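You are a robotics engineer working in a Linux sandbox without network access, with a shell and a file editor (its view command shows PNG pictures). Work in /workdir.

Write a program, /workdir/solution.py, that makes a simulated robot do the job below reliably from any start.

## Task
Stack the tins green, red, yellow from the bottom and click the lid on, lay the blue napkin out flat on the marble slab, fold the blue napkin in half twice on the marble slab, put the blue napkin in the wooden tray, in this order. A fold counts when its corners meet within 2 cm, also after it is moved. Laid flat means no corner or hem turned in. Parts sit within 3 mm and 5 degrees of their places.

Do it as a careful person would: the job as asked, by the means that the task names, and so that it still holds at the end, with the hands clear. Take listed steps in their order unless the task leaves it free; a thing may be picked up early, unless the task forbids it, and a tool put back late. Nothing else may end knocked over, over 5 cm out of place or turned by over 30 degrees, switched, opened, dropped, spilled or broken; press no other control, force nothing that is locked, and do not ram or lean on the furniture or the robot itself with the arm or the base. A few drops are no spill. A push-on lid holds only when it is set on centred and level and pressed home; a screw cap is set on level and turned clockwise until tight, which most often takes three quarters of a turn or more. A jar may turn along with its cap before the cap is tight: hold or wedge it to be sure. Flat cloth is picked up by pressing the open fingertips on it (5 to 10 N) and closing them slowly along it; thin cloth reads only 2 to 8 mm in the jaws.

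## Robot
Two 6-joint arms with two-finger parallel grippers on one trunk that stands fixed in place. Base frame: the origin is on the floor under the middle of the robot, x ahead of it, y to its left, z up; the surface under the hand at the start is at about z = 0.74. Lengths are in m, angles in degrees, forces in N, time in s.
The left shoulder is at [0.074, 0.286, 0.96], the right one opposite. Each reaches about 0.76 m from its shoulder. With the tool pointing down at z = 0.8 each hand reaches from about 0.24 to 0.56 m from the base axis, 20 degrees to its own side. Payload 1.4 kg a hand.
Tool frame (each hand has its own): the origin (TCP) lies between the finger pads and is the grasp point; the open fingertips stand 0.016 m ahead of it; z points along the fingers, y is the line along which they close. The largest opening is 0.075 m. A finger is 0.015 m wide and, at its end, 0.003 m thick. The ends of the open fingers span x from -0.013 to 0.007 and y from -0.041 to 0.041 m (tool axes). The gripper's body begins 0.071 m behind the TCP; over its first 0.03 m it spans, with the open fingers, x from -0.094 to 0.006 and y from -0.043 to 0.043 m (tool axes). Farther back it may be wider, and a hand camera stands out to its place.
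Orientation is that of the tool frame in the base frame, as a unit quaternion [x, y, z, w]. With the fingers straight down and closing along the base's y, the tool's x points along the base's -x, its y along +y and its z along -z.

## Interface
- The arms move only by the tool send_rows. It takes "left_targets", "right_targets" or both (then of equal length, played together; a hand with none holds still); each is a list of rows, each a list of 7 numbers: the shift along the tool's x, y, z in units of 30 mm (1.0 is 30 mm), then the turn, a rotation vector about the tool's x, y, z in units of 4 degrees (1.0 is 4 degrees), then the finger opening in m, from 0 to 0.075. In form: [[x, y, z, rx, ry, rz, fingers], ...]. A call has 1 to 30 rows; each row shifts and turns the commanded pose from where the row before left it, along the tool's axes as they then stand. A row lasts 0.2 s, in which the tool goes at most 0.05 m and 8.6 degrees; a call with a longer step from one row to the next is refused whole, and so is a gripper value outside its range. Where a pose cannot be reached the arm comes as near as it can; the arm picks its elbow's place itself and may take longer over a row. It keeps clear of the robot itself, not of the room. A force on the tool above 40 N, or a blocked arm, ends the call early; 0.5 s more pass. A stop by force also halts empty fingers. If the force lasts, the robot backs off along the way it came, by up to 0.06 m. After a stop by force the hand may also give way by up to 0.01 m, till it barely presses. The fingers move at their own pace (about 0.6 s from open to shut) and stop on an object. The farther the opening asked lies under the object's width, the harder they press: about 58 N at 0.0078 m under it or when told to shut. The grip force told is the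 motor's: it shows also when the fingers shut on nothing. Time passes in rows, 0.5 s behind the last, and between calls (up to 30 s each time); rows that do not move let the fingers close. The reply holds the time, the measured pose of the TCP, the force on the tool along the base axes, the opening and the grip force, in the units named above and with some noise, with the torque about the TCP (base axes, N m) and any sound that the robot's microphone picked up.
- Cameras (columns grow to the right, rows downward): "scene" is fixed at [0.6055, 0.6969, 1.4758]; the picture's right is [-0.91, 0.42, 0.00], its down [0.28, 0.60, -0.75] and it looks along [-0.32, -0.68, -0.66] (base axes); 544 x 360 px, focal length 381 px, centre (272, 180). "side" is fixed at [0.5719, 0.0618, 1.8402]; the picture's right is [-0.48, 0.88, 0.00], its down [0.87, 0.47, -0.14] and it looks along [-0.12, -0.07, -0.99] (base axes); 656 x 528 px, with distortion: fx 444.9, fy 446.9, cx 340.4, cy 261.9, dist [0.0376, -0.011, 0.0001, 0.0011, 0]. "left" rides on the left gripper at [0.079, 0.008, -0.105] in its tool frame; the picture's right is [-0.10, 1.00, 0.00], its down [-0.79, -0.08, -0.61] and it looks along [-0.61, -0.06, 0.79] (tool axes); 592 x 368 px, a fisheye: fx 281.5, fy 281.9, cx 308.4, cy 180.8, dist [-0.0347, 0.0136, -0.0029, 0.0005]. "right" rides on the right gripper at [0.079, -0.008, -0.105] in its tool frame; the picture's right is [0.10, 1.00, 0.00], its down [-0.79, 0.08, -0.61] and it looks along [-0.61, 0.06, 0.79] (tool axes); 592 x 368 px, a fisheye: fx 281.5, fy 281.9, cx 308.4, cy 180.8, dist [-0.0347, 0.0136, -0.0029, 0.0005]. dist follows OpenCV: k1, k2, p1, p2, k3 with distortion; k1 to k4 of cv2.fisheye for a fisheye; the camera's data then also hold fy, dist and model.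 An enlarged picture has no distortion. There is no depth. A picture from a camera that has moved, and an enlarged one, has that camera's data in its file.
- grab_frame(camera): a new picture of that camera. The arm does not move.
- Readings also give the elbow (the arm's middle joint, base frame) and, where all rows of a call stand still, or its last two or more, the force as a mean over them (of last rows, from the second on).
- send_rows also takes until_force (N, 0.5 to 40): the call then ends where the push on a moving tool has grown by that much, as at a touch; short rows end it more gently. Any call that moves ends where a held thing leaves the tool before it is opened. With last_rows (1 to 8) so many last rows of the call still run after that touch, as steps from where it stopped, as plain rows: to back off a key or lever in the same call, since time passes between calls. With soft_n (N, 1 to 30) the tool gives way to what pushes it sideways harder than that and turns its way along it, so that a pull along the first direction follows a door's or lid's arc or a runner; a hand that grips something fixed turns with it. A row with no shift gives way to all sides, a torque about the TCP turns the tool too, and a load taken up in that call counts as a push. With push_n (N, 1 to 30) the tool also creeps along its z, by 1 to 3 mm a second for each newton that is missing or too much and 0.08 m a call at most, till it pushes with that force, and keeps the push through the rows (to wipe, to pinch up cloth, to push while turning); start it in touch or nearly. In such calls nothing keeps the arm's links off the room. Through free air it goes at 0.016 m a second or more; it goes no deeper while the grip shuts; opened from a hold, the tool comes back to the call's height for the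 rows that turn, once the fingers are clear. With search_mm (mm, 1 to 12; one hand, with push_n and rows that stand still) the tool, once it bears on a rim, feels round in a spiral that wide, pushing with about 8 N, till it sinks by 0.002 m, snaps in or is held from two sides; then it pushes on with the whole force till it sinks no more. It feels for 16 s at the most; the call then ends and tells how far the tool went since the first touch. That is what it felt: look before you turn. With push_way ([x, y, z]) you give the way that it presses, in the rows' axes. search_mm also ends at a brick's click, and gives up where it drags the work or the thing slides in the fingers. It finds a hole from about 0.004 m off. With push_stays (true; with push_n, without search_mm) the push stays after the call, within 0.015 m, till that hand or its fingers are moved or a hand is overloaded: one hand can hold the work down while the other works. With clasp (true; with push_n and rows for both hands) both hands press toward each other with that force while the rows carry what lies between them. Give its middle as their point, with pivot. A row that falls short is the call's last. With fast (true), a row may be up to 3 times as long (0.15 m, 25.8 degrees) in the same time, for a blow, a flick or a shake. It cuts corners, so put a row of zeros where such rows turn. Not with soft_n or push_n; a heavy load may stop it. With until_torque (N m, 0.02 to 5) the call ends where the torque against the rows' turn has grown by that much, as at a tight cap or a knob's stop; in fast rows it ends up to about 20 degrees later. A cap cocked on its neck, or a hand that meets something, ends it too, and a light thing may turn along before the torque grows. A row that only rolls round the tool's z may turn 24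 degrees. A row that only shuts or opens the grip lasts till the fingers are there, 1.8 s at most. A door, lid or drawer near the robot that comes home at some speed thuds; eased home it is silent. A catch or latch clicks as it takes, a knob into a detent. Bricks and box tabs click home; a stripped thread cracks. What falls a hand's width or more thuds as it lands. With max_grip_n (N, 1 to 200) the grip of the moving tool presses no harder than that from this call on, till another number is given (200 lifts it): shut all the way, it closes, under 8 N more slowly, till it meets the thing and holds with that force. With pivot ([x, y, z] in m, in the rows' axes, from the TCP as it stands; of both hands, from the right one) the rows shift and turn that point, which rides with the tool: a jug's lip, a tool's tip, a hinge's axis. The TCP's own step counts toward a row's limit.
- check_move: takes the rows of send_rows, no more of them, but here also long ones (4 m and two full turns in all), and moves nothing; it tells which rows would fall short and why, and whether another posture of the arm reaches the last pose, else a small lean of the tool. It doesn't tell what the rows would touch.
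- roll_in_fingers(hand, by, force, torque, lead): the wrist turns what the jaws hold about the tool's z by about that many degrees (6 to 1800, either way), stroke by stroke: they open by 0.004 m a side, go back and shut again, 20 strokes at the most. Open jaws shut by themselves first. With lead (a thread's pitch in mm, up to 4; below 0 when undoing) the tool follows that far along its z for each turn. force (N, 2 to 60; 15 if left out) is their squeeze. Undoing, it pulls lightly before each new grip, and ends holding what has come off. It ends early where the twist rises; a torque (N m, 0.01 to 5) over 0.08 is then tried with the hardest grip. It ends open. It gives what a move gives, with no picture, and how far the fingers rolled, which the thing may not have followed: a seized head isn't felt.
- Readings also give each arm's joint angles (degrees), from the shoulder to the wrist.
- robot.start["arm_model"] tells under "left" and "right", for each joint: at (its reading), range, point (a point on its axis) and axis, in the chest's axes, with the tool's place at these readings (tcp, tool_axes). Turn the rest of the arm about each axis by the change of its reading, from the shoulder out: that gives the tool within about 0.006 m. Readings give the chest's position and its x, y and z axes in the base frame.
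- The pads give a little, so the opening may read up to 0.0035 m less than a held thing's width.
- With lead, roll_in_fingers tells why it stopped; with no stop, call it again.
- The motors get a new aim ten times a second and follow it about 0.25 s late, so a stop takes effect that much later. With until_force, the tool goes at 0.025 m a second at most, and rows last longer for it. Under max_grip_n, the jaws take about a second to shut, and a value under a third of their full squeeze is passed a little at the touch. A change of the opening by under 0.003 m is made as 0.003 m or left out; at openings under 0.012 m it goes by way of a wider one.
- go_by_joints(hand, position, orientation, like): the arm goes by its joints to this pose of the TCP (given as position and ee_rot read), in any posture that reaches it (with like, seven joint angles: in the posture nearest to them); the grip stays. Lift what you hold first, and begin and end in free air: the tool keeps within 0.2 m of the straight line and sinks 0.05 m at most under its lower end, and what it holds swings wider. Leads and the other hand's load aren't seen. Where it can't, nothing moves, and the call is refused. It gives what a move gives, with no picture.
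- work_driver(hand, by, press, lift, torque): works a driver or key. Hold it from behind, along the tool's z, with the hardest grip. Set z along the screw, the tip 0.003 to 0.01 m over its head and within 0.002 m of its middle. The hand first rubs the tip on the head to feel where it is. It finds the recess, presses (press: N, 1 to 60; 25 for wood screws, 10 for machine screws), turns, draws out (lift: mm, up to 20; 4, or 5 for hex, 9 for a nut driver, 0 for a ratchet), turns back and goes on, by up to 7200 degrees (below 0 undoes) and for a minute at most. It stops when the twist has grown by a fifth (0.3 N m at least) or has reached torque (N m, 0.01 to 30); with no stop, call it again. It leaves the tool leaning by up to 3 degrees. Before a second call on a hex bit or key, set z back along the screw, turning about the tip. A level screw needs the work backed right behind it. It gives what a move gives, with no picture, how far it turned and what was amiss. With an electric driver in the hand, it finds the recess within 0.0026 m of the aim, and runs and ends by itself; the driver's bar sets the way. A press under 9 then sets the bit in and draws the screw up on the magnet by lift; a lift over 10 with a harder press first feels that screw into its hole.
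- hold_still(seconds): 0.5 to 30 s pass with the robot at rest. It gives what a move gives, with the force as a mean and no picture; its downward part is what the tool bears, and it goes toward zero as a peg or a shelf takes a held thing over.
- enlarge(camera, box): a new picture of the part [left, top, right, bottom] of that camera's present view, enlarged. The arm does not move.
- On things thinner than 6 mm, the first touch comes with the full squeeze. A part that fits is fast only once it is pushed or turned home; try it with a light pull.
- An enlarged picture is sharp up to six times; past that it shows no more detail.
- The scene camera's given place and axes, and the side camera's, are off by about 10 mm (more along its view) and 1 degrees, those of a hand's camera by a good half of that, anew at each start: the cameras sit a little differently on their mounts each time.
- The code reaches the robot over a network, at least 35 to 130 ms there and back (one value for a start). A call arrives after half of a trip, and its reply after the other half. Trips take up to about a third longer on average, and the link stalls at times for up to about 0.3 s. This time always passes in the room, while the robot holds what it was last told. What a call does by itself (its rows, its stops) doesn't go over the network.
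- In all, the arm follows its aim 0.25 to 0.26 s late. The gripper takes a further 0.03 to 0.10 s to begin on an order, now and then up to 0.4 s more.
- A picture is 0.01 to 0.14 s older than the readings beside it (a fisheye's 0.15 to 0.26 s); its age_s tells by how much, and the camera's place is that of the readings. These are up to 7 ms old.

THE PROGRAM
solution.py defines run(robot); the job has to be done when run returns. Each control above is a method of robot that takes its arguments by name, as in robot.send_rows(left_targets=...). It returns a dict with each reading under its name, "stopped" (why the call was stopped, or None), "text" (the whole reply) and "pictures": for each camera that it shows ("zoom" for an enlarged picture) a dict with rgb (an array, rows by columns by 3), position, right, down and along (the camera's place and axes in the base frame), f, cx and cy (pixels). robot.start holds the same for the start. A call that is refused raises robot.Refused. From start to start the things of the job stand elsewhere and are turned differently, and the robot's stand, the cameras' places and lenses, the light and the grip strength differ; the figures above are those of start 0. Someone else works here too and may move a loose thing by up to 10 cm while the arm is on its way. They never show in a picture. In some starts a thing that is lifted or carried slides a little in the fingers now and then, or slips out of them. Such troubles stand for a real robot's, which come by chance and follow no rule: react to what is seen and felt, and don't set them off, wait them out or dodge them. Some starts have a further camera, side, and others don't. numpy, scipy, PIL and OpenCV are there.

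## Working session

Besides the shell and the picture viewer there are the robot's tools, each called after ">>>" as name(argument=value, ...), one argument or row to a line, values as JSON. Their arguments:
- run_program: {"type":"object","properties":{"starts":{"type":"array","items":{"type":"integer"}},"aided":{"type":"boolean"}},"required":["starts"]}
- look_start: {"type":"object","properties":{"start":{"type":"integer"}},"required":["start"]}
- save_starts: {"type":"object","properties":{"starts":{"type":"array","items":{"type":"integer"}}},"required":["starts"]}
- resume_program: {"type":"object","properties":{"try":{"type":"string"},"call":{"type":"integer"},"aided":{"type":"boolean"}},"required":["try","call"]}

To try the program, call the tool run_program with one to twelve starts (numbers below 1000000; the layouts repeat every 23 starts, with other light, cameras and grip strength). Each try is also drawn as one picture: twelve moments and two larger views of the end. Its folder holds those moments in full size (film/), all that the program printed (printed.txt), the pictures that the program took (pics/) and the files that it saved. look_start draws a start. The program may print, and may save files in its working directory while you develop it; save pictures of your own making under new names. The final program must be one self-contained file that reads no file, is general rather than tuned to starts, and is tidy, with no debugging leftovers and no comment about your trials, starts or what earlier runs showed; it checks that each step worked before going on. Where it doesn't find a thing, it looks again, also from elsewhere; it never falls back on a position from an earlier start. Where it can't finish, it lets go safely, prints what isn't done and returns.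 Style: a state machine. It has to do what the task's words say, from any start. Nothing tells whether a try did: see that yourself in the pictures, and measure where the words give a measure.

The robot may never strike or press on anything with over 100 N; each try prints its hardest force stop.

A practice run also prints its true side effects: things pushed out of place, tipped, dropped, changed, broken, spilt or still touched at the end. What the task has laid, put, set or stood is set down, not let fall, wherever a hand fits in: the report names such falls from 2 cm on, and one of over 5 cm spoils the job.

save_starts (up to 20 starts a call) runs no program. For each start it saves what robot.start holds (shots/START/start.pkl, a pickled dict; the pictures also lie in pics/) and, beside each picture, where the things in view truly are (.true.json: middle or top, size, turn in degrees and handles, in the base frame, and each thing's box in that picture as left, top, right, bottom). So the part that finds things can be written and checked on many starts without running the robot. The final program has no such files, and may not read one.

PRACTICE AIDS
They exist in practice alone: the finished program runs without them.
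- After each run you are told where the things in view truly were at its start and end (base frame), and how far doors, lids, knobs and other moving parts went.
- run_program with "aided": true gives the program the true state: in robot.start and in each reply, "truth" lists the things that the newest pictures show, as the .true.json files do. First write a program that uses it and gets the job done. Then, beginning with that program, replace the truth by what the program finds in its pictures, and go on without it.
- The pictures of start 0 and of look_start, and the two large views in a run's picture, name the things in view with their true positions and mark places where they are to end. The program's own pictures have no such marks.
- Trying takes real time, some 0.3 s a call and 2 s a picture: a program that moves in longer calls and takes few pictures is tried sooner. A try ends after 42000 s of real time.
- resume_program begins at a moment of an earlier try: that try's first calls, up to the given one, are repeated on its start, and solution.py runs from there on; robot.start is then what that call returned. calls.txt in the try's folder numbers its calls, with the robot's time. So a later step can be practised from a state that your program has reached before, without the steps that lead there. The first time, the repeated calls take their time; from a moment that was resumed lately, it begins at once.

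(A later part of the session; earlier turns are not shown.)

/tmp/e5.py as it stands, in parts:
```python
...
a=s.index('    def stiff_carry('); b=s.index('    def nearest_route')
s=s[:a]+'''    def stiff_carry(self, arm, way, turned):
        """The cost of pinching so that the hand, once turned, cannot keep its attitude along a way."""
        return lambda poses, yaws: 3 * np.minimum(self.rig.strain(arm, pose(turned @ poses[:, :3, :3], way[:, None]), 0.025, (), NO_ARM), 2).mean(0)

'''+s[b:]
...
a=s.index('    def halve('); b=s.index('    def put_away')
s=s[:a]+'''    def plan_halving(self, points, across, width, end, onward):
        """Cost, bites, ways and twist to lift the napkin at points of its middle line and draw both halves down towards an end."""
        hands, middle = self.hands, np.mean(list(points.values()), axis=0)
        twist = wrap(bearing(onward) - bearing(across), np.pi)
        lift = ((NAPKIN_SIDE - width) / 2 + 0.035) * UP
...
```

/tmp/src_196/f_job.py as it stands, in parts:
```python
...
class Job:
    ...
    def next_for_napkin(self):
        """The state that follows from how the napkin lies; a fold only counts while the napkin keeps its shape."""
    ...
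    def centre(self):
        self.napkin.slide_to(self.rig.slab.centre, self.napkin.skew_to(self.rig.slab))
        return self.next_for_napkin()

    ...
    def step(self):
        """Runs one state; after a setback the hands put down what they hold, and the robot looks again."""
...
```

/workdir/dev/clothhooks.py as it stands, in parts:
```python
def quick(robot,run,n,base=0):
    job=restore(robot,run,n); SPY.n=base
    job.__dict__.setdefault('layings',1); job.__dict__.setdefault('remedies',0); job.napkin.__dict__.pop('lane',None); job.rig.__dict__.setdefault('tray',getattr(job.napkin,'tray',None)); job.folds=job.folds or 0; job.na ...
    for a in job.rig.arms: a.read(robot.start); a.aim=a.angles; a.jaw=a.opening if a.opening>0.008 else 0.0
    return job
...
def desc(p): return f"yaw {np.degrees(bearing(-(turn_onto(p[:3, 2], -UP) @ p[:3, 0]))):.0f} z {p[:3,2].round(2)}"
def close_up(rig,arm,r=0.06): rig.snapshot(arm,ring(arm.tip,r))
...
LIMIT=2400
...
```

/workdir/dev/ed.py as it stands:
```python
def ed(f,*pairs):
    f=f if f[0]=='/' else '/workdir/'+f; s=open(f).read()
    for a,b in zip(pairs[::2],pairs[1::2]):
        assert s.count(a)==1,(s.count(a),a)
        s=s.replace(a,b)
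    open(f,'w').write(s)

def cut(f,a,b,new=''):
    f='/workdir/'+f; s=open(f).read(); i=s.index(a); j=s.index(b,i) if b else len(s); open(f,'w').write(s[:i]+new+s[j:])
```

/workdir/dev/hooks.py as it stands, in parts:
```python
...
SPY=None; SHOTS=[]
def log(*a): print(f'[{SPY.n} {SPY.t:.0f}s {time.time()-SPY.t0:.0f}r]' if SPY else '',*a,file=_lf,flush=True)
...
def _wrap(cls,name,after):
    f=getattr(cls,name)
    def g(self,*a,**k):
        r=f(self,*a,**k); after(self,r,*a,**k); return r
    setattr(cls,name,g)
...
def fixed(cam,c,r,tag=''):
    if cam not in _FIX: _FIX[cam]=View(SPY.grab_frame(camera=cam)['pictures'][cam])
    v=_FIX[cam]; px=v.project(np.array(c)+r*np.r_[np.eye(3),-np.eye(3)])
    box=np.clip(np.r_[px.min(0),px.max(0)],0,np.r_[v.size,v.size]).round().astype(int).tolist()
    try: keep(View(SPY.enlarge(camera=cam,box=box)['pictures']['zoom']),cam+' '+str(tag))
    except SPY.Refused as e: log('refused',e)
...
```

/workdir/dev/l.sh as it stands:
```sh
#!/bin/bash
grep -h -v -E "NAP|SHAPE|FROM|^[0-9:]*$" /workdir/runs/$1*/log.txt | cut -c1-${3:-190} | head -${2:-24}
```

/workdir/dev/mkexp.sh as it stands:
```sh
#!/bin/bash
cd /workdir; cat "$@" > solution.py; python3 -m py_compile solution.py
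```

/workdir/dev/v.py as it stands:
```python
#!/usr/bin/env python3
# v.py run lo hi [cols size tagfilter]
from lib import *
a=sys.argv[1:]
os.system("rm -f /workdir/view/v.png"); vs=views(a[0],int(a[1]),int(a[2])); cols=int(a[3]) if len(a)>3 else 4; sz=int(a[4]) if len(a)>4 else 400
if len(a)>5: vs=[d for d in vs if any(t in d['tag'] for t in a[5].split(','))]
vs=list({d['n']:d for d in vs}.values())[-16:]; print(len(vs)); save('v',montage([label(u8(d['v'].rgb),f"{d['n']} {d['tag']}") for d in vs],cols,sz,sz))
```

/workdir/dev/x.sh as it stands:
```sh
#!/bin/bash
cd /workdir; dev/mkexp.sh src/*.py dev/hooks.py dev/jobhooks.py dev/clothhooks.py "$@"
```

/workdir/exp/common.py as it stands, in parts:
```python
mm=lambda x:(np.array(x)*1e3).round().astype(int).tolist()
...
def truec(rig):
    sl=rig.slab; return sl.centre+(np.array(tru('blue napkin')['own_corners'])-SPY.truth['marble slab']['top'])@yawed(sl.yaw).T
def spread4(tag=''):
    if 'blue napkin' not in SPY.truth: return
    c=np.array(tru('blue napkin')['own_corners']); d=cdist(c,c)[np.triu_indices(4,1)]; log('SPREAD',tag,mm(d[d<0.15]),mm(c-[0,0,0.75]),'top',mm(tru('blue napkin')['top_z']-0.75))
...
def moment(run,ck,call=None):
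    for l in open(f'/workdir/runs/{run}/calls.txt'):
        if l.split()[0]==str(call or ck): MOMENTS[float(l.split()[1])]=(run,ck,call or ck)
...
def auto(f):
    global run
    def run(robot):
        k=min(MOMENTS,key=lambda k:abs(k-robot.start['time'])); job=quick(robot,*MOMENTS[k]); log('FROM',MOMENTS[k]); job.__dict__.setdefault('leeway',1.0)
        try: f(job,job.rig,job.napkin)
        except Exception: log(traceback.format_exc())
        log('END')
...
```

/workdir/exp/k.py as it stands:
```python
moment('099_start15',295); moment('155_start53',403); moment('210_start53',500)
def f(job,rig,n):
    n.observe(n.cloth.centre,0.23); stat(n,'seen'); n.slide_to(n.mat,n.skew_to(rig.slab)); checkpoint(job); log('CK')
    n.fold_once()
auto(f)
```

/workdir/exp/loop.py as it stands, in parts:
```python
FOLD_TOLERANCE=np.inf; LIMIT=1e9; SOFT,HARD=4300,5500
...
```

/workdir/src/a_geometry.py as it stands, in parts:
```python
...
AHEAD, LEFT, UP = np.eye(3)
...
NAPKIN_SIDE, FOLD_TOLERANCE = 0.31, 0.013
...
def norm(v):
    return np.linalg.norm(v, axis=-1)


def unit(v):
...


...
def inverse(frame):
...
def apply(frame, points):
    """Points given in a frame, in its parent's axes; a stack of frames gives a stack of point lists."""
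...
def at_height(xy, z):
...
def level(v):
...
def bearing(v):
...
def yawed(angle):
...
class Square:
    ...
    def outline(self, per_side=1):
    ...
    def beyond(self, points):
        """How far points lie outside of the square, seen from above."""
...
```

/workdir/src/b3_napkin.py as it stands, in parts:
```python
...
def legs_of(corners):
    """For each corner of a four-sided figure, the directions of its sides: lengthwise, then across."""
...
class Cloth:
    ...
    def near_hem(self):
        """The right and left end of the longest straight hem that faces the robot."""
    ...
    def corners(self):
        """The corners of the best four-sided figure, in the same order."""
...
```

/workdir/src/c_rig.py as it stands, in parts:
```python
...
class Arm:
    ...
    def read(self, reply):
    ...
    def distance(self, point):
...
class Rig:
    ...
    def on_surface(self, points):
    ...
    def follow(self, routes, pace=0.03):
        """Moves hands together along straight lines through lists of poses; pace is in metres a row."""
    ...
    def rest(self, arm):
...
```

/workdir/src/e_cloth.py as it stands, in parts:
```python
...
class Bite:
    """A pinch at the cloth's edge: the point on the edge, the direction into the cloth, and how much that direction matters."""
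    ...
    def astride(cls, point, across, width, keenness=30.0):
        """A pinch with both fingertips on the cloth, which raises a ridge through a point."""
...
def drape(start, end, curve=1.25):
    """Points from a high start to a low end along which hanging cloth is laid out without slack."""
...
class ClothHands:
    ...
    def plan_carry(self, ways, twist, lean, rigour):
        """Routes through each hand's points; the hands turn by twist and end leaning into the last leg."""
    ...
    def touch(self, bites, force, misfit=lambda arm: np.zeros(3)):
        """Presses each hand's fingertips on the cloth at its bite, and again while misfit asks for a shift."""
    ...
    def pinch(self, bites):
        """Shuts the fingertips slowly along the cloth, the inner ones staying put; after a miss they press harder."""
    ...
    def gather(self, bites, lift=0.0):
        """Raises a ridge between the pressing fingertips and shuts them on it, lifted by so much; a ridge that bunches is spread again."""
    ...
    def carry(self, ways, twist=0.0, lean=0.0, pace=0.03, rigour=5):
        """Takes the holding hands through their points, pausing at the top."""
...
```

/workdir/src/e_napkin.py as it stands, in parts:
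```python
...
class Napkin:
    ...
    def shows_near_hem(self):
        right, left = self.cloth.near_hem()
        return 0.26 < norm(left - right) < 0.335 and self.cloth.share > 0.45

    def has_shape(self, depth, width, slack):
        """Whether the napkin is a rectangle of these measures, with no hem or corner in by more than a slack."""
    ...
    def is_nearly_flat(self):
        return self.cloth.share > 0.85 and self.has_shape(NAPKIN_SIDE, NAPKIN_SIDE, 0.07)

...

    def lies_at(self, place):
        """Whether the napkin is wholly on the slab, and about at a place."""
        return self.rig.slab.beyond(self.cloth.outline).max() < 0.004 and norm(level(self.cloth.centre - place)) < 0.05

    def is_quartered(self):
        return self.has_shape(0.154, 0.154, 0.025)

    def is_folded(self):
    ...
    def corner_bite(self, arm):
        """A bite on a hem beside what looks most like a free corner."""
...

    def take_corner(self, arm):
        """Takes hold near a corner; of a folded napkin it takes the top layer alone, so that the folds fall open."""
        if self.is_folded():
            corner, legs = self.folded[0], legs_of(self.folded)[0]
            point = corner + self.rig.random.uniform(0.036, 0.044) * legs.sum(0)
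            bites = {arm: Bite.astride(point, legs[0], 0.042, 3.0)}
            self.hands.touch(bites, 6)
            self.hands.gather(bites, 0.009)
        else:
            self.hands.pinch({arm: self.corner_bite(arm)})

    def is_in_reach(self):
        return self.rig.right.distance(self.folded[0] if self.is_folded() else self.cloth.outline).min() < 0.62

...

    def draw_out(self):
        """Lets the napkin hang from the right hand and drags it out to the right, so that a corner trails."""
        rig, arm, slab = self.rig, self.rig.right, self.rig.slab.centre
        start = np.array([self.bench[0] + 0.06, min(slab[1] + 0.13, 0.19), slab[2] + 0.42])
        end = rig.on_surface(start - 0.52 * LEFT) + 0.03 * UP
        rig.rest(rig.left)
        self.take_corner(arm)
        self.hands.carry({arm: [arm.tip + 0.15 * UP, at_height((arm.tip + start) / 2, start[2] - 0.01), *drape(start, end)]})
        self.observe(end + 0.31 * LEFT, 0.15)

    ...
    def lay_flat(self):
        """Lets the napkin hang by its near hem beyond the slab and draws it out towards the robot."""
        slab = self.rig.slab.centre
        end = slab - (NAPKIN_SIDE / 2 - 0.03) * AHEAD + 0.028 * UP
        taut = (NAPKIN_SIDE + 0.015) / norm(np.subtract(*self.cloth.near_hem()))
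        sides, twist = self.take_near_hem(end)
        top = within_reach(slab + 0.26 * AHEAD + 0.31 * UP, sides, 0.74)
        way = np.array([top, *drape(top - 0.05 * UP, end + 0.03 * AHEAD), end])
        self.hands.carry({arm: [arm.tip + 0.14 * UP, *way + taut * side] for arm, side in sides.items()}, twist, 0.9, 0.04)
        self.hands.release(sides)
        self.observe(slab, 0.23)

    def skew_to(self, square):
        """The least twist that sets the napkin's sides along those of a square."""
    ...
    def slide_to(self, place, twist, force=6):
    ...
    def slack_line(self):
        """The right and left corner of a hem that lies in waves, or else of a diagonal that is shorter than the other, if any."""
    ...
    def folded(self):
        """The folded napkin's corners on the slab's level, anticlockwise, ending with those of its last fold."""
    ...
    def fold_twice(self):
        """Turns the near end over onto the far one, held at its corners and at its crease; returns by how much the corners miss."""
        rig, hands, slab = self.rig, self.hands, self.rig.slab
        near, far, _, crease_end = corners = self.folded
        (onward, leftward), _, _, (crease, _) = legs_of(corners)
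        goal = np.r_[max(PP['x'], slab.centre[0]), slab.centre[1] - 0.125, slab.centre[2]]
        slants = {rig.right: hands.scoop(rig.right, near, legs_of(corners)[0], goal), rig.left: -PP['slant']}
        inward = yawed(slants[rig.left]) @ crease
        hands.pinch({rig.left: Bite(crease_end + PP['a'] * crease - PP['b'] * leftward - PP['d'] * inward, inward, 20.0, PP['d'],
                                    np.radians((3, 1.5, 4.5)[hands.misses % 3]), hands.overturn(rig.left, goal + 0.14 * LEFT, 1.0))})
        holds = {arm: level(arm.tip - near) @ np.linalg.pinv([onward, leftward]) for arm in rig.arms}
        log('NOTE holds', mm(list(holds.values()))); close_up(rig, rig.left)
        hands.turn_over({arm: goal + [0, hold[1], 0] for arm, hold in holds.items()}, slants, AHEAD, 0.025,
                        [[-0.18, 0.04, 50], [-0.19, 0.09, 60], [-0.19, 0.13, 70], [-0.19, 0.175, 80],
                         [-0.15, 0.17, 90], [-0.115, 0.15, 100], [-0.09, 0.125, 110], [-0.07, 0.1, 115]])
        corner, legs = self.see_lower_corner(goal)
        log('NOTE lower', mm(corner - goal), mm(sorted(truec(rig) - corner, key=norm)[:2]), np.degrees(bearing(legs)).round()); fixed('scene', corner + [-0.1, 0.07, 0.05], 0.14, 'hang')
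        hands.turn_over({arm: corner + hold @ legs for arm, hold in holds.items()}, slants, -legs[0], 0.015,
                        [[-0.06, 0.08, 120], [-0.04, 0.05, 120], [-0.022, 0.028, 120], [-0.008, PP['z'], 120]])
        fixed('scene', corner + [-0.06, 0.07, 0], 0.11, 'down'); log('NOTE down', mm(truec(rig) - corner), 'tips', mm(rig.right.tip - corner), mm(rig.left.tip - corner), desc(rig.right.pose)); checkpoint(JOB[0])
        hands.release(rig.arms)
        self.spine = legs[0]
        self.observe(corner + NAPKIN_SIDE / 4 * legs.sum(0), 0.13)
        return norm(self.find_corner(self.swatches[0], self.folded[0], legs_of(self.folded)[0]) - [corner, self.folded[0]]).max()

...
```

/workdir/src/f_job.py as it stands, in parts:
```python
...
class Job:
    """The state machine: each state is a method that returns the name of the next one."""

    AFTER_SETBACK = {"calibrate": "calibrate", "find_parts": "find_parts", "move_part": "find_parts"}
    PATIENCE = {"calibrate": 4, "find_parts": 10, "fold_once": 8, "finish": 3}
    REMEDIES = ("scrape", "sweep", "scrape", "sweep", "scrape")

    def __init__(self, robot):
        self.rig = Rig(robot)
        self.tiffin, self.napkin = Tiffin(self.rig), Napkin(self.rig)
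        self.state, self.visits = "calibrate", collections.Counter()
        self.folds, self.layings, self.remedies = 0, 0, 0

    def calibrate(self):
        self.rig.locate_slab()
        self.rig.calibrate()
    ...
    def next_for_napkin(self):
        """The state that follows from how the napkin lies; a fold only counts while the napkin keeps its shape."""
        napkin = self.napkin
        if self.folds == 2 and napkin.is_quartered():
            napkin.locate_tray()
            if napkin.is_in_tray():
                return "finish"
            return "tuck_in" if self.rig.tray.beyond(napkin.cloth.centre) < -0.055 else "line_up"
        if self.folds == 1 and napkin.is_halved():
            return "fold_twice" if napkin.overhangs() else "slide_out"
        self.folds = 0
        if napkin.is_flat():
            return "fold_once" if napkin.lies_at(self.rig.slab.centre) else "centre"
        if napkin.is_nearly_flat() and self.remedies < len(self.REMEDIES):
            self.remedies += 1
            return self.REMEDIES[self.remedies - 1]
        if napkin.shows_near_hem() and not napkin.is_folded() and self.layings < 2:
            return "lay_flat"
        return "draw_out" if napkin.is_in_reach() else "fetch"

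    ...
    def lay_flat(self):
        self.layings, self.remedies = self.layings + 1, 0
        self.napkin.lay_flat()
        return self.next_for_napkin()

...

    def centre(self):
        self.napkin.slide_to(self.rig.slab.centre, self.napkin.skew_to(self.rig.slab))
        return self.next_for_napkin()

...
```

View /workdir/view/v.png

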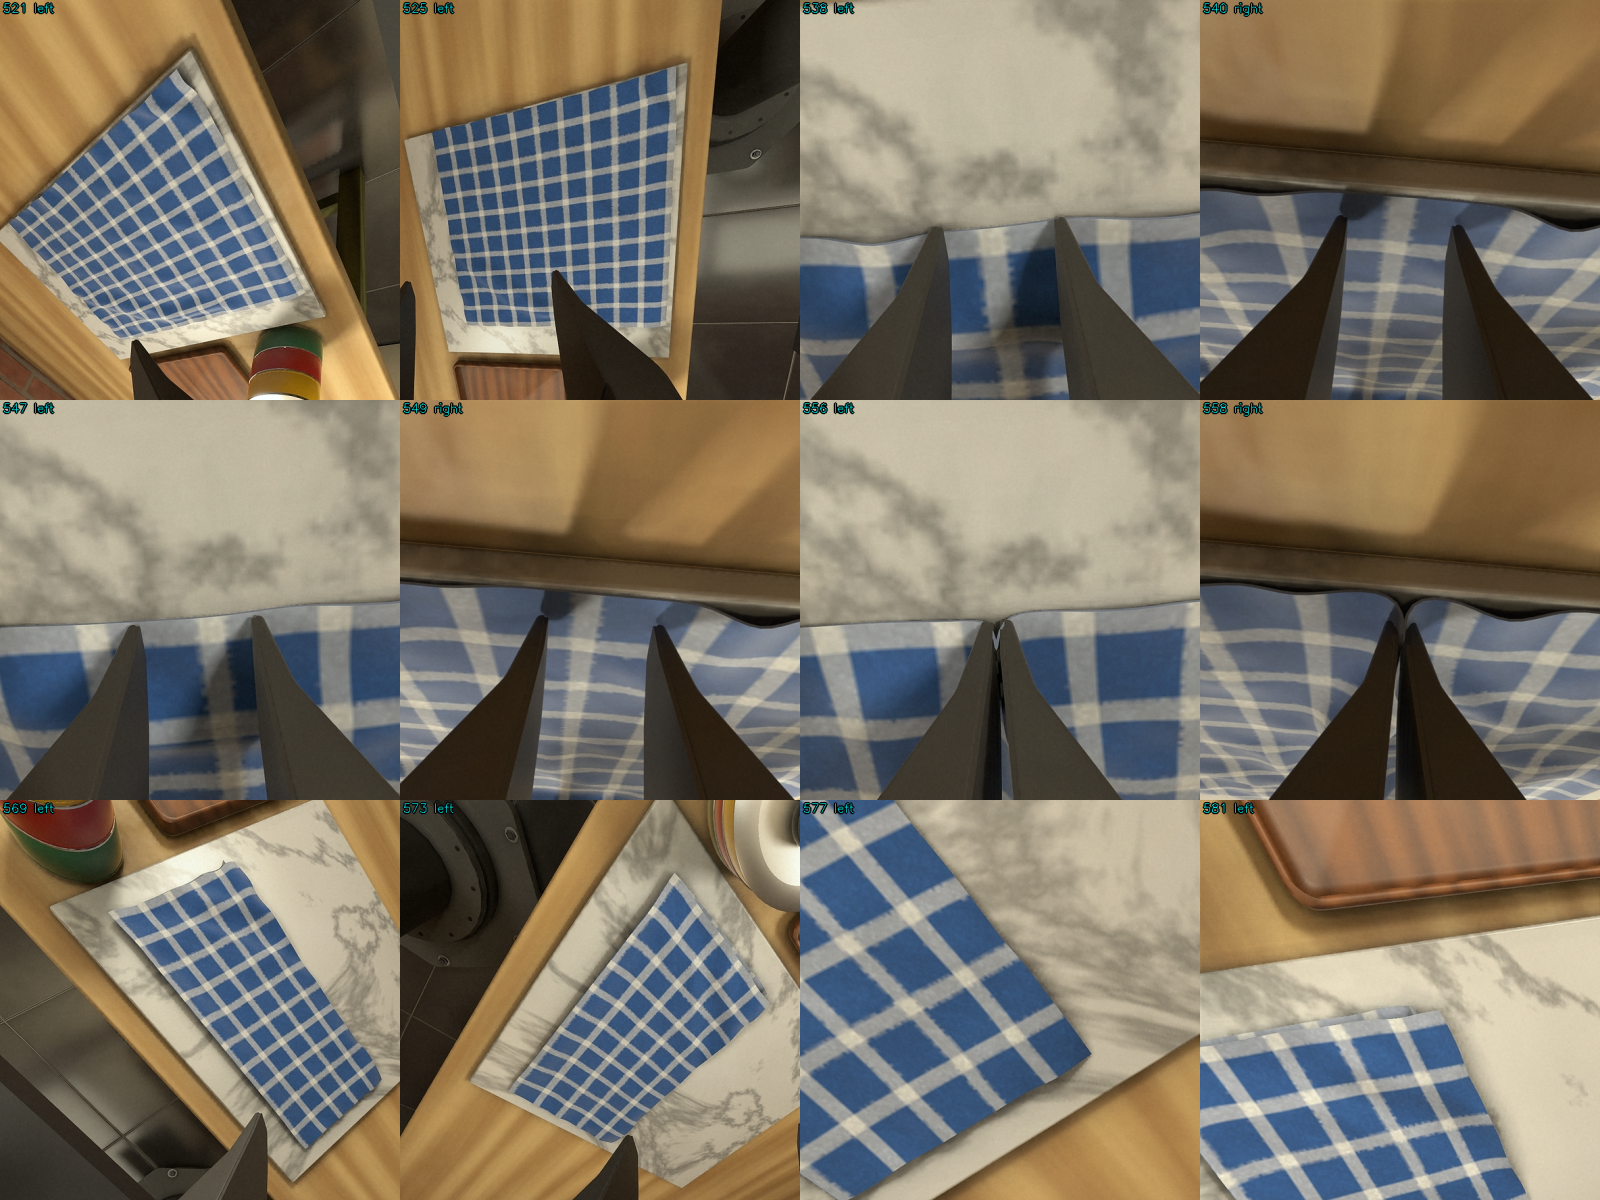

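```bash
cd /workdir && for r in 193 196; do dev/l.sh $r 40 230 | grep -v "  seen"; done; cat /tmp/k_f2.py
```

```text
[410 597s 8r] NOTE under 1 50.0 -2.3 18 [7, -9, 0] [-1.5 -4.8  3.7]
[417 602s 20r]   shut [1.8]
[417 602s 20r] NOTE in hand [[-3, -1, -11], [-1, -2, -16]] 0.0018 [2, 16, 5]
[424 614s 52r]   drawn [('left', 1.8, [20, -8, 2], 'yaw -110 z [ 0.06 -0.02 -1.  ]')]
[424 614s 52r] NOTE holds [[21, 133], [10, 13]]
[426 615s 57r] CK
[426 615s 58r] NOTE route l yaw -110 z [ 0.06 -0.02 -1.  ] > yaw -90 z [ 0.02 -0.35 -0.94] yaw -85 z [ 0.17 -0.52 -0.84] yaw -86 z [ 0.21 -0.52 -0.83] room 12 r yaw 171 z [ 0.14  0.87 -0.47] > yaw 137 z [ 0.01  0.87 -0.49] yaw 108
[429 619s 74r] NOTE lower [14, 21, 0] [[-2, 3, 1], [2, 9, 1]] [-177.   93.]
[431 619s 76r] NOTE route l yaw -86 z [ 0.19 -0.51 -0.84] > yaw -80 z [ 0.09 -0.53 -0.84] yaw -74 z [-0.1  -0.69 -0.71] yaw -74 z [-0.1  -0.69 -0.71] room 13 r yaw 109 z [ 0.12  0.85 -0.51] > yaw 100 z [ 0.08  0.84 -0.53] yaw 97 z
[433 625s 93r] REL down [[3, 5, 1], [0, 0, 1], [-23, -4, 29], [-24, 3, 27]] max3 39 max2 28 ref [487, 200] top 29
[433 625s 93r] NOTE tips [-4, 15, 21] [-29, 134, 10]
[433 625s 93r]   release at [1.8, 1.8]
[442 642s 115r]   RESULT fold_twice 0.0
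[442 642s 115r] STATE -> line_up
[443 642s 115r] SPREAD fold_twice [5, 8, 9, 8, 8, 12] [[489, 202, 1], [487, 197, 1], [495, 197, 2], [485, 199, 8]] top 18
[443 642s 115r] END
[408 596s 9r] NOTE under 1 50.0 -2.3 18 [7, -10, 0] [-2.1 -5.7  6.9]
[415 602s 22r]   shut [1.8]
[415 602s 22r] NOTE in hand [[-4, -2, -11], [-2, -2, -17]] 0.0018 [4, 17, 6]
[424 615s 60r]   drawn [('left', 2.1, [21, -11, 2], 'yaw -110 z [ 0.06 -0.03 -1.  ]')]
[424 615s 60r] NOTE holds [[21, 131], [12, 13]]
[429 623s 85r] NOTE lower [11, 15, 0] [[0, 5, 1], [4, 11, 1]] [-175.   95.]
[433 626s 98r] NOTE down [[6, 14, 1], [3, 9, 1], [-18, 4, 29], [-18, 11, 28]] tips [-13, 15, 21] [-40, 130, 11] yaw 86 z [-0.01  0.69 -0.72]
[433 626s 98r]   release at [2.1, 1.8]
[442 642s 120r]   swatch top shift [2, 1] fit 0.93 true-found [[-1, 6, -3], [-3, 2, -3], [2, -4, -3], [-2, -1, 3]]
[442 642s 120r]   RESULT fold_twice 9
[442 642s 120r] STATE -> line_up
[443 642s 121r] SPREAD fold_twice [4, 10, 9, 8, 7, 8] [[476, 192, 1], [474, 188, 1], [479, 182, 1], [475, 185, 7]] top 18
[459 669s 166r]   RESULT line_up None
[459 669s 166r] STATE -> put_away
[460 669s 167r] SPREAD line_up [5, 11, 10, 9, 7, 6] [[405, 279, 1], [401, 282, 1], [394, 277, 1], [396, 280, 6]] top 16
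[466 679s 188r]   drawn [('left', 2.8, [5, -13, 3], 'yaw 4 z [ 0.3  -0.11 -0.95]')]
[468 686s 215r]   release at [2.1]
[473 693s 228r]   RESULT put_away None
[476 696s 230r]   swatch top shift [-4, -4] fit 0.92 true-found [[9, -4, -8], [5, -2, -8], [-1, -3, -7], [1, 2, -2]]
[476 696s 230r] STATE -> finish
[477 696s 230r] SPREAD put_away [4, 10, 12, 6, 8, 7] [[399, 523, -4], [395, 525, -4], [389, 524, -3], [391, 529, 2]] top 11
[477 696s 230r] END
moment('191_start15',403); STOP=('draw_out','lay_flat'); FOLD_TOLERANCE=1
def f(job,rig,n): job.visits.clear(); job.visits['fold_twice']=2; job.state='fold_twice'; main(job)
Napkin.locate_tray=lambda n:setattr(n.rig,'tray',Square(np.array([0.468,0.6,0.762]),0.02,TRAY_SIDE))
auto(f)
```

```bash
cd /workdir && python3 - <<'E'
import sys,re; sys.path.insert(0,'dev')
from ed import *
for f in('src/e_cloth.py','src/e_napkin.py'):
    s=open(f).read()
    s=''.join(l for l in s.splitlines(True) if not re.match(r"\s+(log|fixed)\(",l))
    for k,v in dict(slant=0.85,a=0.021,b=0.021,d=0.03,bite=0.0115,x=0.46,z=0.01,w=0.028).items(): s=s.replace(f"PP['{k}']",str(v))
    open(f,'w').write(s)
ed('src/e_napkin.py',"Bite(crease_end + 0.021 * crease - 0.021 * leftward - 0.03 * inward,","Bite(crease_end + 0.021 * (crease - leftward) - 0.03 * inward,",
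'''        holds = {arm: level(arm.tip - near) @ np.linalg.pinv([onward, leftward]) for arm in rig.arms}
''','''        gathered = {rig.left: [-0.007, 0.007], rig.right: [-0.001, 0.003]}
        holds = {arm: level(arm.tip - near) @ np.linalg.pinv([onward, leftward]) + gathered[arm] for arm in rig.arms}
''',
"        return 0.26 < norm(left - right) < 0.335 and self.cloth.share > 0.45\n","        return (0.2 if self.cloth.share > 0.52 else 0.26) < norm(left - right) < 0.335 and self.cloth.share > 0.45\n",
"self.cloth.share > 0.85 and self.has_shape(NAPKIN_SIDE, NAPKIN_SIDE, 0.07)","self.cloth.share > 0.82 and self.has_shape(NAPKIN_SIDE, NAPKIN_SIDE, 0.085)",
"        taut = (NAPKIN_SIDE + 0.015) / norm(np.subtract(*self.cloth.near_hem()))\n","        taut = min((NAPKIN_SIDE + 0.015) / norm(np.subtract(*self.cloth.near_hem())), 1.1)\n",
"        end = rig.on_surface(start - 0.52 * LEFT) + 0.03 * UP\n","        end = rig.on_surface(start - min(0.52, start[1] + 0.43) * LEFT) + 0.03 * UP\n",
"    def draw_out(self):","    def draw_out(self, peel):",
"""        rig.rest(rig.left)
        self.take_corner(arm)
""","""        rig.rest(rig.left)
        self.take_corner(arm, peel)
""")
cut('src/e_napkin.py','    def lies_at(self','    def is_quartered','''    def lies_at(self, place):
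        return norm(level(self.cloth.centre - place)) < 0.025 and abs(self.skew_to(self.rig.slab)) < 0.12

    def is_on_slab(self):
        return self.rig.slab.beyond(self.cloth.outline).max() < 0.003

''')
cut('src/e_napkin.py','    def take_corner(self','    def is_in_reach','''    def take_corner(self, arm, peel=False):
        """Takes hold near a corner. To peel, and of a folded napkin, it takes the top layer alone, so that folds fall open."""
        cloth, random = self.cloth, self.rig.random
        if self.is_folded():
            corner, inward = self.folded[0], unit(legs_of(self.folded)[0].sum(0))
        elif peel:
            best = np.argmax(cloth.cornerness - 10 * np.maximum(arm.distance(cloth.outline) - 0.6, 0))
            corner, inward = cloth.outline[best], cloth.inward[best]
        else:
            return self.hands.pinch({arm: self.corner_bite(arm)})
        bites = {arm: Bite.astride(corner + random.uniform(0.05, 0.062) * inward, yawed(np.pi / 4) @ inward, 0.042, 3.0)}
        self.hands.touch(bites, 6)
        self.hands.gather(bites, 0.009)

''')
ed('src/f_job.py',"        self.folds, self.layings, self.remedies = 0, 0, 0\n","        self.folds, self.draws, self.layings, self.remedies, self.pulls = 0, 0, 0, 0, 0\n",
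'''            return "fold_once" if napkin.lies_at(self.rig.slab.centre) else "centre"
''','''            if napkin.slack_line() and self.pulls < self.MOST_PULLS:
                return "smooth" if self.pulls or napkin.lies_at(napkin.board) else "slide_to_board"
            return "fold_once" if napkin.lies_at(napkin.mat) and napkin.is_on_slab() else "slide_to_mat"
''',
'''    REMEDIES = ("scrape", "sweep", "scrape", "sweep", "scrape")
''','''    REMEDIES = ("scrape", "sweep", "scrape", "sweep", "scrape")
    MOST_PULLS = 4
''',
'''        self.layings, self.remedies = 0, 0
        self.napkin.draw_out()
''','''        stays_doubled = self.draws % 3 == 2 or self.layings and self.napkin.cloth.share < 0.55
        self.draws, self.layings, self.remedies, self.pulls = self.draws + 1, 0, 0, 0
        self.napkin.draw_out(peel=stays_doubled)
''',
"        self.layings, self.remedies = self.layings + 1, 0\n","        self.layings, self.remedies, self.pulls = self.layings + 1, 0, 0\n",
'''    def centre(self):
        self.napkin.slide_to(self.rig.slab.centre, self.napkin.skew_to(self.rig.slab))
''','''    def slide_to_board(self):
        self.napkin.slide_to(self.napkin.board, self.napkin.skew_to(self.rig.slab))
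        return self.next_for_napkin()

    def smooth(self):
        self.pulls += 1
        self.napkin.smooth()
        return self.next_for_napkin()

    def slide_to_mat(self):
        self.pulls = self.MOST_PULLS
        self.napkin.slide_to(self.napkin.mat, self.napkin.skew_to(self.rig.slab))
''')
open('exp/common.py','a').write('''def _sc(h,r,arm,corner,*a):
    if 'blue napkin' in SPY.truth: log('NOTE in hand',mm(h.rig.slab.beyond(corner)),mm(sorted(apply(inverse(arm.pose),truec(h.rig)),key=norm)[:2]),arm.opening,mm(arm.tip-corner))
    close_up(h.rig,arm)
_wrap(ClothHands,'scoop',_sc)
def _lo(n,r,goal):
    if 'blue napkin' in SPY.truth: log('NOTE lower',mm(r[0]-goal),mm(sorted(truec(n.rig)-r[0],key=norm)[:2]),np.degrees(bearing(r[1])).round())
    fixed('scene',r[0]+[-0.1,0.07,0.05],0.14,'hang')
_wrap(Napkin,'see_lower_corner',_lo)
''')
open('exp/loop.py','w').write('''FOLD_TOLERANCE=0.02; LIMIT=1e9; SOFT,HARD=3600,5400
def main(job):
    el=lambda:time.time()-SPY.t0; errors=0
    while job.state!='done' and el()<HARD+500*(job.folds>0) and errors<5 and job.visits['find_parts']<10:
        s=job.state; job.visits[s]+=1
        try:
            job.step()
            if s in('fold_once','slide_out','fold_twice','line_up','put_away') and job.state!='find_napkin':
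                fixed('scene',job.napkin.cloth.centre,0.14 if s in('fold_once','slide_out') else 0.1,s); spread4(s)
            if job.state=='finish' and el()<SOFT:
                log('AGAIN'); job.folds=0; job.state=job.next_for_napkin()
        except Exception: log(traceback.format_exc()); errors+=1; job.state='find_napkin'
''')
open('exp/k.py','w').write('''moment('099_start15',295); moment('155_start53',403); moment('210_start53',500)
STOP=('draw_out','lay_flat'); FOLD_TOLERANCE=0.025; MAXV=5
auto(onward)
''')
ed('dev/clothhooks.py',"job.__dict__.setdefault('layings',1);","job.__dict__.setdefault('layings',1); job.__dict__.setdefault('draws',0); job.__dict__.setdefault('pulls',0);")
E
grep -n "PP\[\|log(\|close_up\|checkpoint" src/*.py; dev/x.sh exp/common.py exp/k.py
```

```text
src/b2_tiffin.py:15:    logs = np.log(rgb + 12)
src/b2_tiffin.py:20:    return np.clip(2.5 - np.ptp(np.log(rgb + 12), axis=-1) / 0.35, 0, 1) * ~wall_colours(rgb)["green"]
src/b2_tiffin.py:106:        light = np.log(rgb.mean(-1) + 12)
src/b3_napkin.py:20:    return np.log((rgb[..., 2] + 12) / (rgb[..., 0] + 12))
```

>>> resume_program(
  try="099_start15",
  call=295,
  aided=true,
)

```text
start 15: the program ran to its end; ended at 691 s after 205 calls; force stops 0; side effects: none; picture: runs/213_start15/film.png
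truly, at the start (base frame, m): green tiffin tin middle [0.295, 0.54, 0.763], turned -90.0 degrees; red tiffin tin middle [0.307, 0.056, 0.763], turned -113.0 degrees; yellow tiffin tin middle [0.277, 0.66, 0.763], turned 119.0 degrees; tiffin lid middle [0.272, -0.083, 0.754], turned 131.0 degrees; blue napkin middle [0.556, 0.024, 0.76], its own corners [[0.559, 0.053, 0.741], [0.631, -0.002, 0.742], [0.59, 0.061, 0.778], [0.464, 0.024, 0.741]], 21% lying open; marble slab top [0.41, 0.29, 0.75], turned -90.0 degrees; lunch tray top [0.468, 0.6, 0.745], turned -89.0 degrees; wooden tray middle [0.468, 0.6, 0.751], turned -89.0 degrees
truly, at the end (base frame, m): green tiffin tin middle [0.295, 0.54, 0.763], turned -90.0 degrees; red tiffin tin middle [0.295, 0.541, 0.803], turned -43.0 degrees; yellow tiffin tin middle [0.295, 0.542, 0.843], turned 121.0 degrees; tiffin lid middle [0.295, 0.542, 0.874], turned -148.0 degrees; blue napkin middle [0.455, 0.224, 0.752], its own corners [[0.6, 0.292, 0.749], [0.626, 0.245, 0.741], [0.366, 0.075, 0.741], [0.343, 0.122, 0.751]], 50% lying open; marble slab top [0.41, 0.29, 0.75], turned -90.0 degrees; lunch tray top [0.468, 0.6, 0.745], turned -89.0 degrees
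```

```bash
cd /workdir; dev/l.sh 213 100 210| grep -v "  seen"
```

```text
[303 405s 8r] STATE -> slide_to_board
[320 429s 43r] STATE -> smooth
[345 474s 96r] NOTE smoothed sides [308, 312, 310, 308] [301, 312, 309, 307] diag [436, 439] [435, 433] z [-9, -9, 1, 1] top 5 open 0.97 share 1.016 at [7, -74] 2
[345 474s 96r] STATE -> slide_to_mat
[362 497s 140r] STATE -> slide_to_mat
[379 520s 178r] STATE -> fold_once
[379 520s 178r] NOTE flat sides [305, 308, 314, 312] [306, 309, 314, 313] diag [437, 439] [438, 439] z [1, 1, 1, 1] top 9 open 0.97 share 1.032 at [11, -22] -2
[379 520s 178r]   stripe left -0.5
[379 520s 178r]   stripe right -1.5
[392 538s 204r]   stripe left 1.5
[394 539s 210r]   stripe right 3.0
[400 545s 232r]   stripe right 0.0
[405 561s 309r]   shut [1.4, 1.8]
[405 561s 310r]   drawn [('left', 1.4, [-1, -1, 2], 'yaw 92 z [-0.  0. -1.]'), ('right', 1.8, [5, 6, 3], 'yaw 92 z [-0.01  0.4  -0.91]')]
[412 574s 370r]   release at [1.4, 1.8]
[424 595s 392r]   swatch top shift [4, -1] fit 0.99 true-found [[0, 0, -3], [-55, 7, -3]]
[428 599s 395r]   swatch top shift [3, 5] fit 0.98 true-found [[-52, 6, -3], [2, 1, -3]]
[428 599s 395r]   RESULT fold_once 4
[428 599s 395r] NOTE result left [54, -5, 0] right [55, -8, 0] top 16 est 4 sides [156, 316, 148, 313]
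[428 599s 395r] STATE -> slide_out
[430 599s 396r] SPREAD fold_once [54, 56] [[420, 447, 1], [474, 442, 1], [466, 128, 1], [411, 136, 1]] top 16
[443 616s 442r] STATE -> slide_out
[457 638s 486r] STATE -> slide_out
[470 654s 517r] STATE -> slide_out
[487 674s 549r] STATE -> slide_out
[500 691s 587r] STATE -> slide_out
[500 691s 587r] END
```

```bash
cd /workdir/dev; python3 v.py 213_start15 375 460 4 400; sed -n '100,120p' ../runs/213_start15/calls.txt | cut -c1-100; grep -n "^39[5-9]\|^40[0-9]\|^41[0-5]" ../runs/213_start15/calls.txt | cut -c1-100
```

```text
13
100 134.3 s hold_still
101 134.4 s enlarge
102 135.3 s send_rows
103 136.4 s hold_still
104 136.4 s enlarge
105 137.3 s send_rows
106 138.2 s send_rows
107 139.0 s send_rows
108 140.0 s hold_still
109 140.1 s enlarge
110 140.9 s send_rows
111 141.7 s send_rows
112 142.5 s send_rows
113 143.3 s send_rows
114 144.1 s send_rows
115 144.8 s send_rows
116 145.7 s send_rows
117 146.7 s send_rows
118 147.5 s send_rows
119 148.5 s send_rows
120 149.3 s send_rows
395:395 541.0 s send_rows
396:396 541.8 s send_rows
397:397 542.6 s send_rows
398:398 543.9 s send_rows
399:399 544.9 s hold_still
400:400 545.1 s enlarge
401:401 546.6 s send_rows
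402:402 552.2 s send_rows
403:403 553.7 s send_rows
404:404 555.2 s send_rows
405:405 560.7 s send_rows
406:406 561.8 s hold_still
407:407 561.9 s enlarge
408:408 563.0 s hold_still
409:409 563.1 s enlarge
410:410 568.2 s send_rows
411:411 569.9 s send_rows
412:412 574.0 s send_rows
413:413 575.0 s send_rows
414:414 577.4 s send_rows
415:415 578.3 s go_by_joints
```

View /workdir/view/v.png

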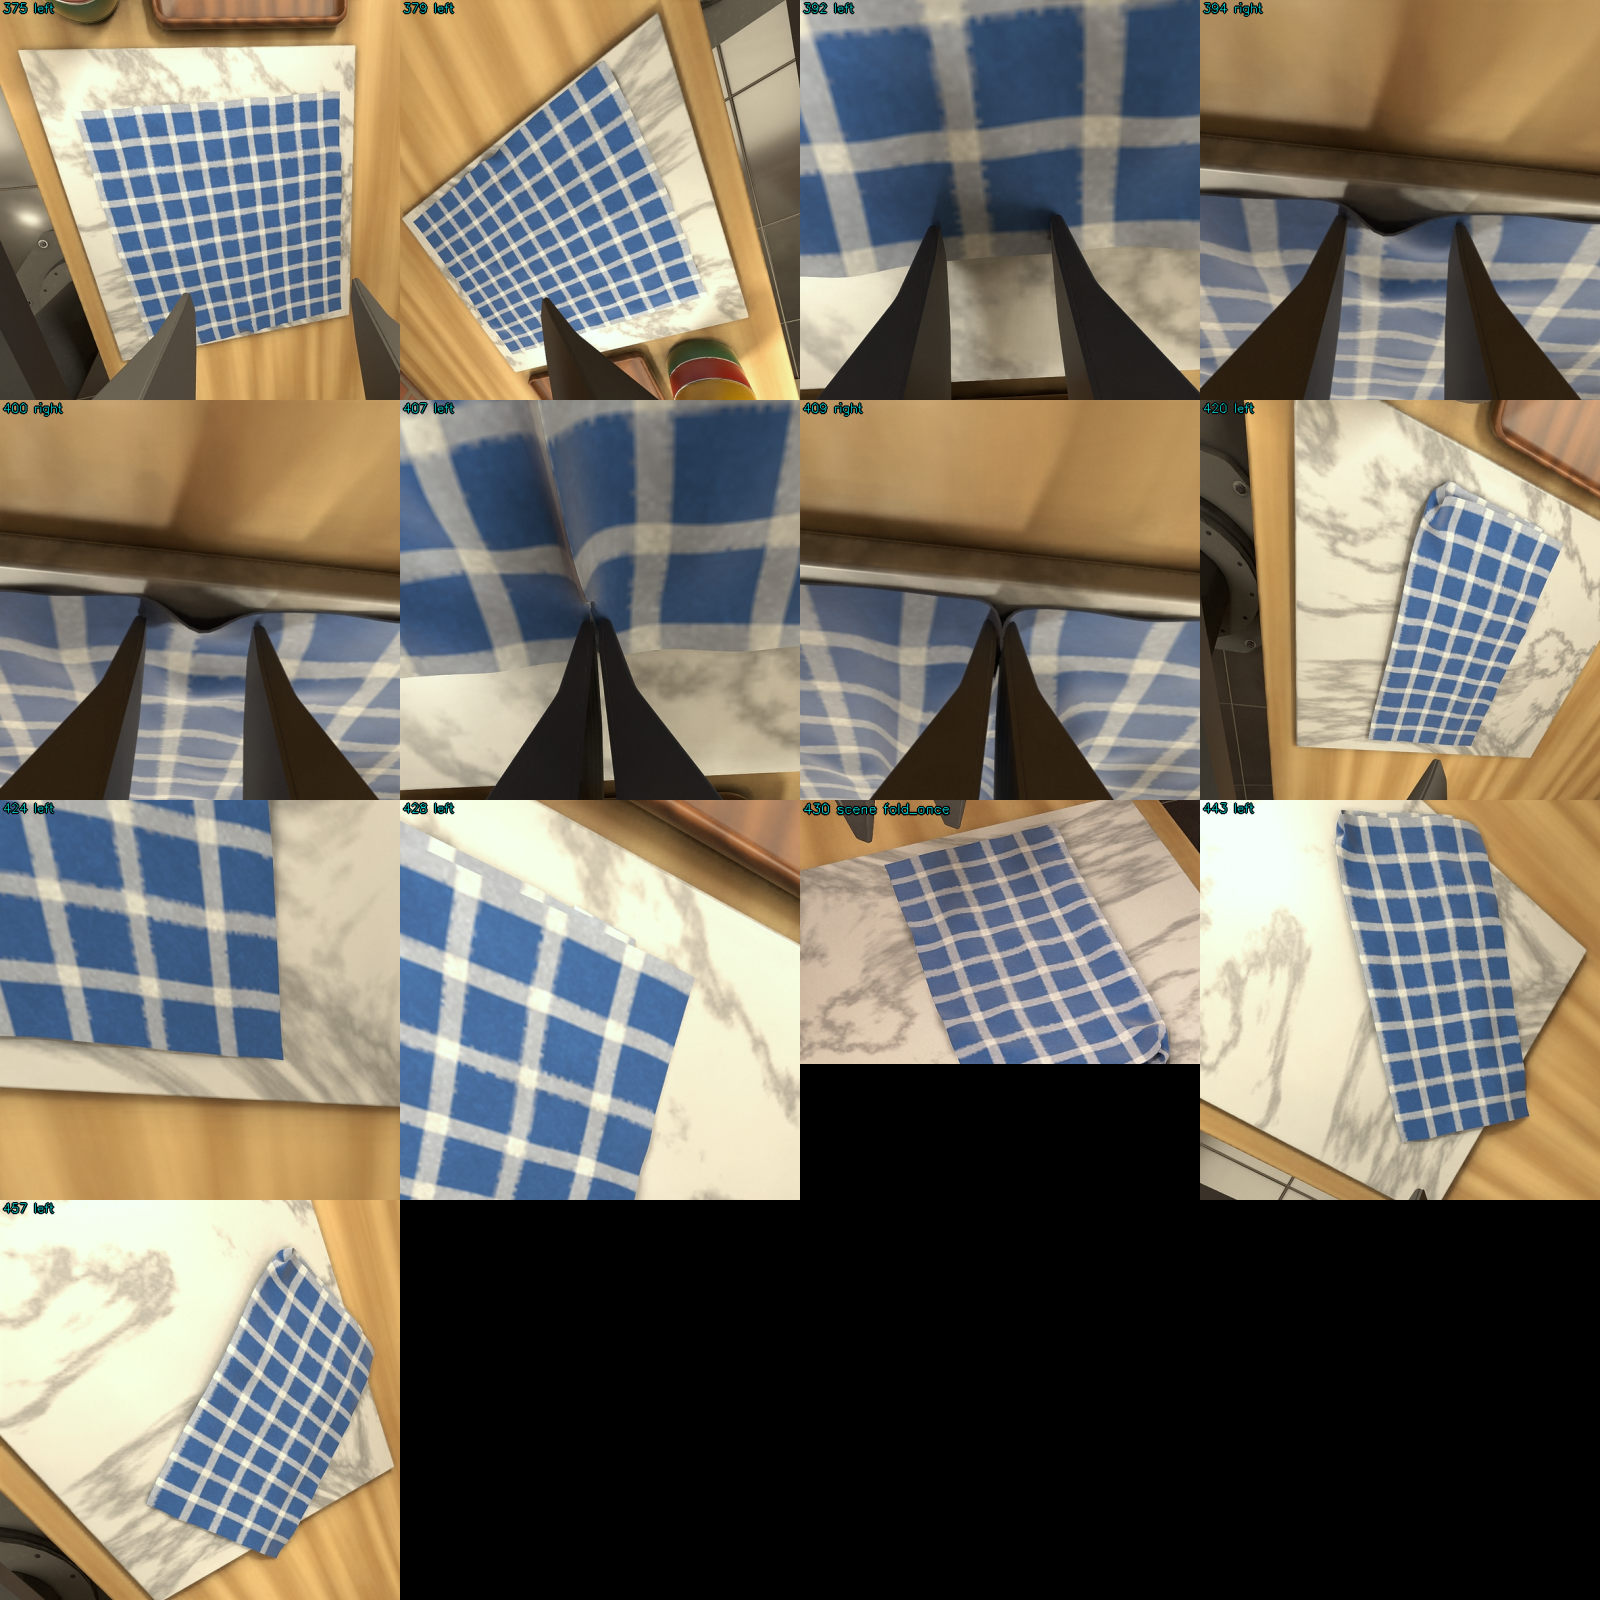

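```bash
cd /workdir && grep SHAPE runs/213_start15/log.txt | cut -c1-200; cat > exp/k.py <<'E'
moment('213_start15',379,409)
def st(rig,tag):
    m=(rig.left.tip+rig.right.tip)/2; fixed('scene',at_height(m,0.8)+[0.03,0.05,0],0.13,tag); c=truec(rig); log('NOTE',tag,'hands',[mm(a.tip-at_height(m,rig.slab.centre[2])) for a in rig.arms],'x',mm(m[0]-rig.slab.centre[0]),'corners',mm(c-at_height(m,rig.slab.centre[2])),desc(rig.left.pose),desc(rig.right.pose))
def f(job,rig,n):
    self=n; hands=n.hands; hands.holders=list(rig.arms); corners=n.cloth.corners
    middle, along = corners.mean(0), unit(corners[2:].sum(0) - corners[:2].sum(0))
    sides = {rig.left: 0.15 * LEFT, rig.right: -0.15 * LEFT}
    top = self.lane + [0.19, 0, 0.16]
    rise = np.array([at_height(0.6 * middle + 0.4 * top, top[2] - 0.01), top])
    descent = np.r_[drape(top - 0.02 * UP, self.lane + [-0.055, 0, 0.015], 1.1), [self.lane + [-0.06, 0, 0.013]]]
    hands.carry({arm: [arm.tip + 0.05 * UP, *rise + side] for arm, side in sides.items()}, np.pi / 2 - bearing(along)); st(rig,'top')
    R=hands.plan_carry({arm: descent + side for arm, side in sides.items()}, 0.0, 0.6,5)
    for a,b in((0,1),(1,3),(3,5),(5,8),(8,99)):
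        rig.follow({arm:r[a:b] for arm,r in R.items()}); st(rig,b)
auto(f)
E
dev/x.sh exp/common.py exp/k.py
```

```text
[303 405s 8r]   SHAPE find_napkin -> slide_to_board sides [307, 300, 312, 315] cg [4, 2, 1, 6] eg 6 true [313, 300, 307, 314] [437, 435] 0.96
[320 429s 43r]   SHAPE slide_to_board -> smooth sides [303, 299, 308, 310] cg [3, 3, 2, 6] eg 9 true [308, 301, 309, 308] [435, 432] 0.95
[345 474s 96r]   SHAPE smooth -> slide_to_mat sides [301, 312, 309, 307] cg [3, 1, 2, 6] eg 6 true [310, 312, 308, 308] [439, 437] 0.97
[362 497s 140r]   SHAPE slide_to_mat -> slide_to_mat sides [305, 310, 316, 311] cg [4, 1, 3, 6] eg 5 true [314, 309, 304, 311] [439, 437] 0.97
[379 520s 178r]   SHAPE slide_to_mat -> fold_once sides [306, 309, 314, 313] cg [3, 2, 0, 5] eg 5 true [314, 308, 305, 312] [439, 437] 0.97
[428 599s 395r]   SHAPE fold_once -> slide_out sides [156, 316, 148, 313] cg [2, 1, 0, 3] eg 4 true [54, 314, 56, 311] [322, 312] 0.5
[443 616s 442r]   SHAPE slide_out -> slide_out sides [152, 304, 147, 315] cg [3, 2, 7, 6] eg 7 true [55, 306, 54, 307] [317, 306] 0.5
[457 638s 486r]   SHAPE slide_out -> slide_out sides [151, 307, 144, 314] cg [2, 1, 6, 5] eg 9 true [54, 310, 53, 309] [320, 309] 0.5
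[470 654s 517r]   SHAPE slide_out -> slide_out sides [151, 306, 142, 313] cg [3, 3, 7, 4] eg 11 true [54, 310, 53, 309] [320, 309] 0.5
[487 674s 549r]   SHAPE slide_out -> slide_out sides [153, 304, 147, 318] cg [3, 1, 6, 7] eg 8 true [54, 311, 52, 309] [319, 309] 0.5
[500 691s 587r]   SHAPE slide_out -> slide_out sides [149, 306, 141, 314] cg [3, 5, 8, 4] eg 12 true [54, 311, 53, 308] [319, 309] 0.5
```

>>> resume_program(
  try="213_start15",
  call=409,
  aided=true,
)

```text
start 15: the program ran to its end; ended at 577 s after 13 calls; force stops 0; side effects: lunch napkin is still touched; picture: runs/214_start15/film.png
truly, at the start (base frame, m): green tiffin tin middle [0.295, 0.54, 0.763], turned -90.0 degrees; red tiffin tin middle [0.307, 0.056, 0.763], turned -113.0 degrees; yellow tiffin tin middle [0.277, 0.66, 0.763], turned 119.0 degrees; tiffin lid middle [0.272, -0.083, 0.754], turned 131.0 degrees; blue napkin middle [0.556, 0.024, 0.76], its own corners [[0.559, 0.053, 0.741], [0.631, -0.002, 0.742], [0.59, 0.061, 0.778], [0.464, 0.024, 0.741]], 21% lying open; marble slab top [0.41, 0.29, 0.75], turned -90.0 degrees; lunch tray top [0.468, 0.6, 0.745], turned -89.0 degrees; wooden tray middle [0.468, 0.6, 0.751], turned -89.0 degrees
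truly, at the end (base frame, m): green tiffin tin middle [0.295, 0.54, 0.763], turned -90.0 degrees; red tiffin tin middle [0.295, 0.541, 0.803], turned -43.0 degrees; yellow tiffin tin middle [0.295, 0.542, 0.843], turned 121.0 degrees; tiffin lid middle [0.295, 0.542, 0.874], turned -148.0 degrees; blue napkin middle [0.392, 0.283, 0.752], its own corners [[0.417, 0.444, 0.751], [0.472, 0.438, 0.751], [0.469, 0.124, 0.751], [0.416, 0.133, 0.751]], 49% lying open; marble slab top [0.41, 0.29, 0.75], turned -90.0 degrees; lunch tray top [0.468, 0.6, 0.745], turned -89.0 degrees; wooden tray middle [0.468, 0.6, 0.751], turned -89.0 degrees
```

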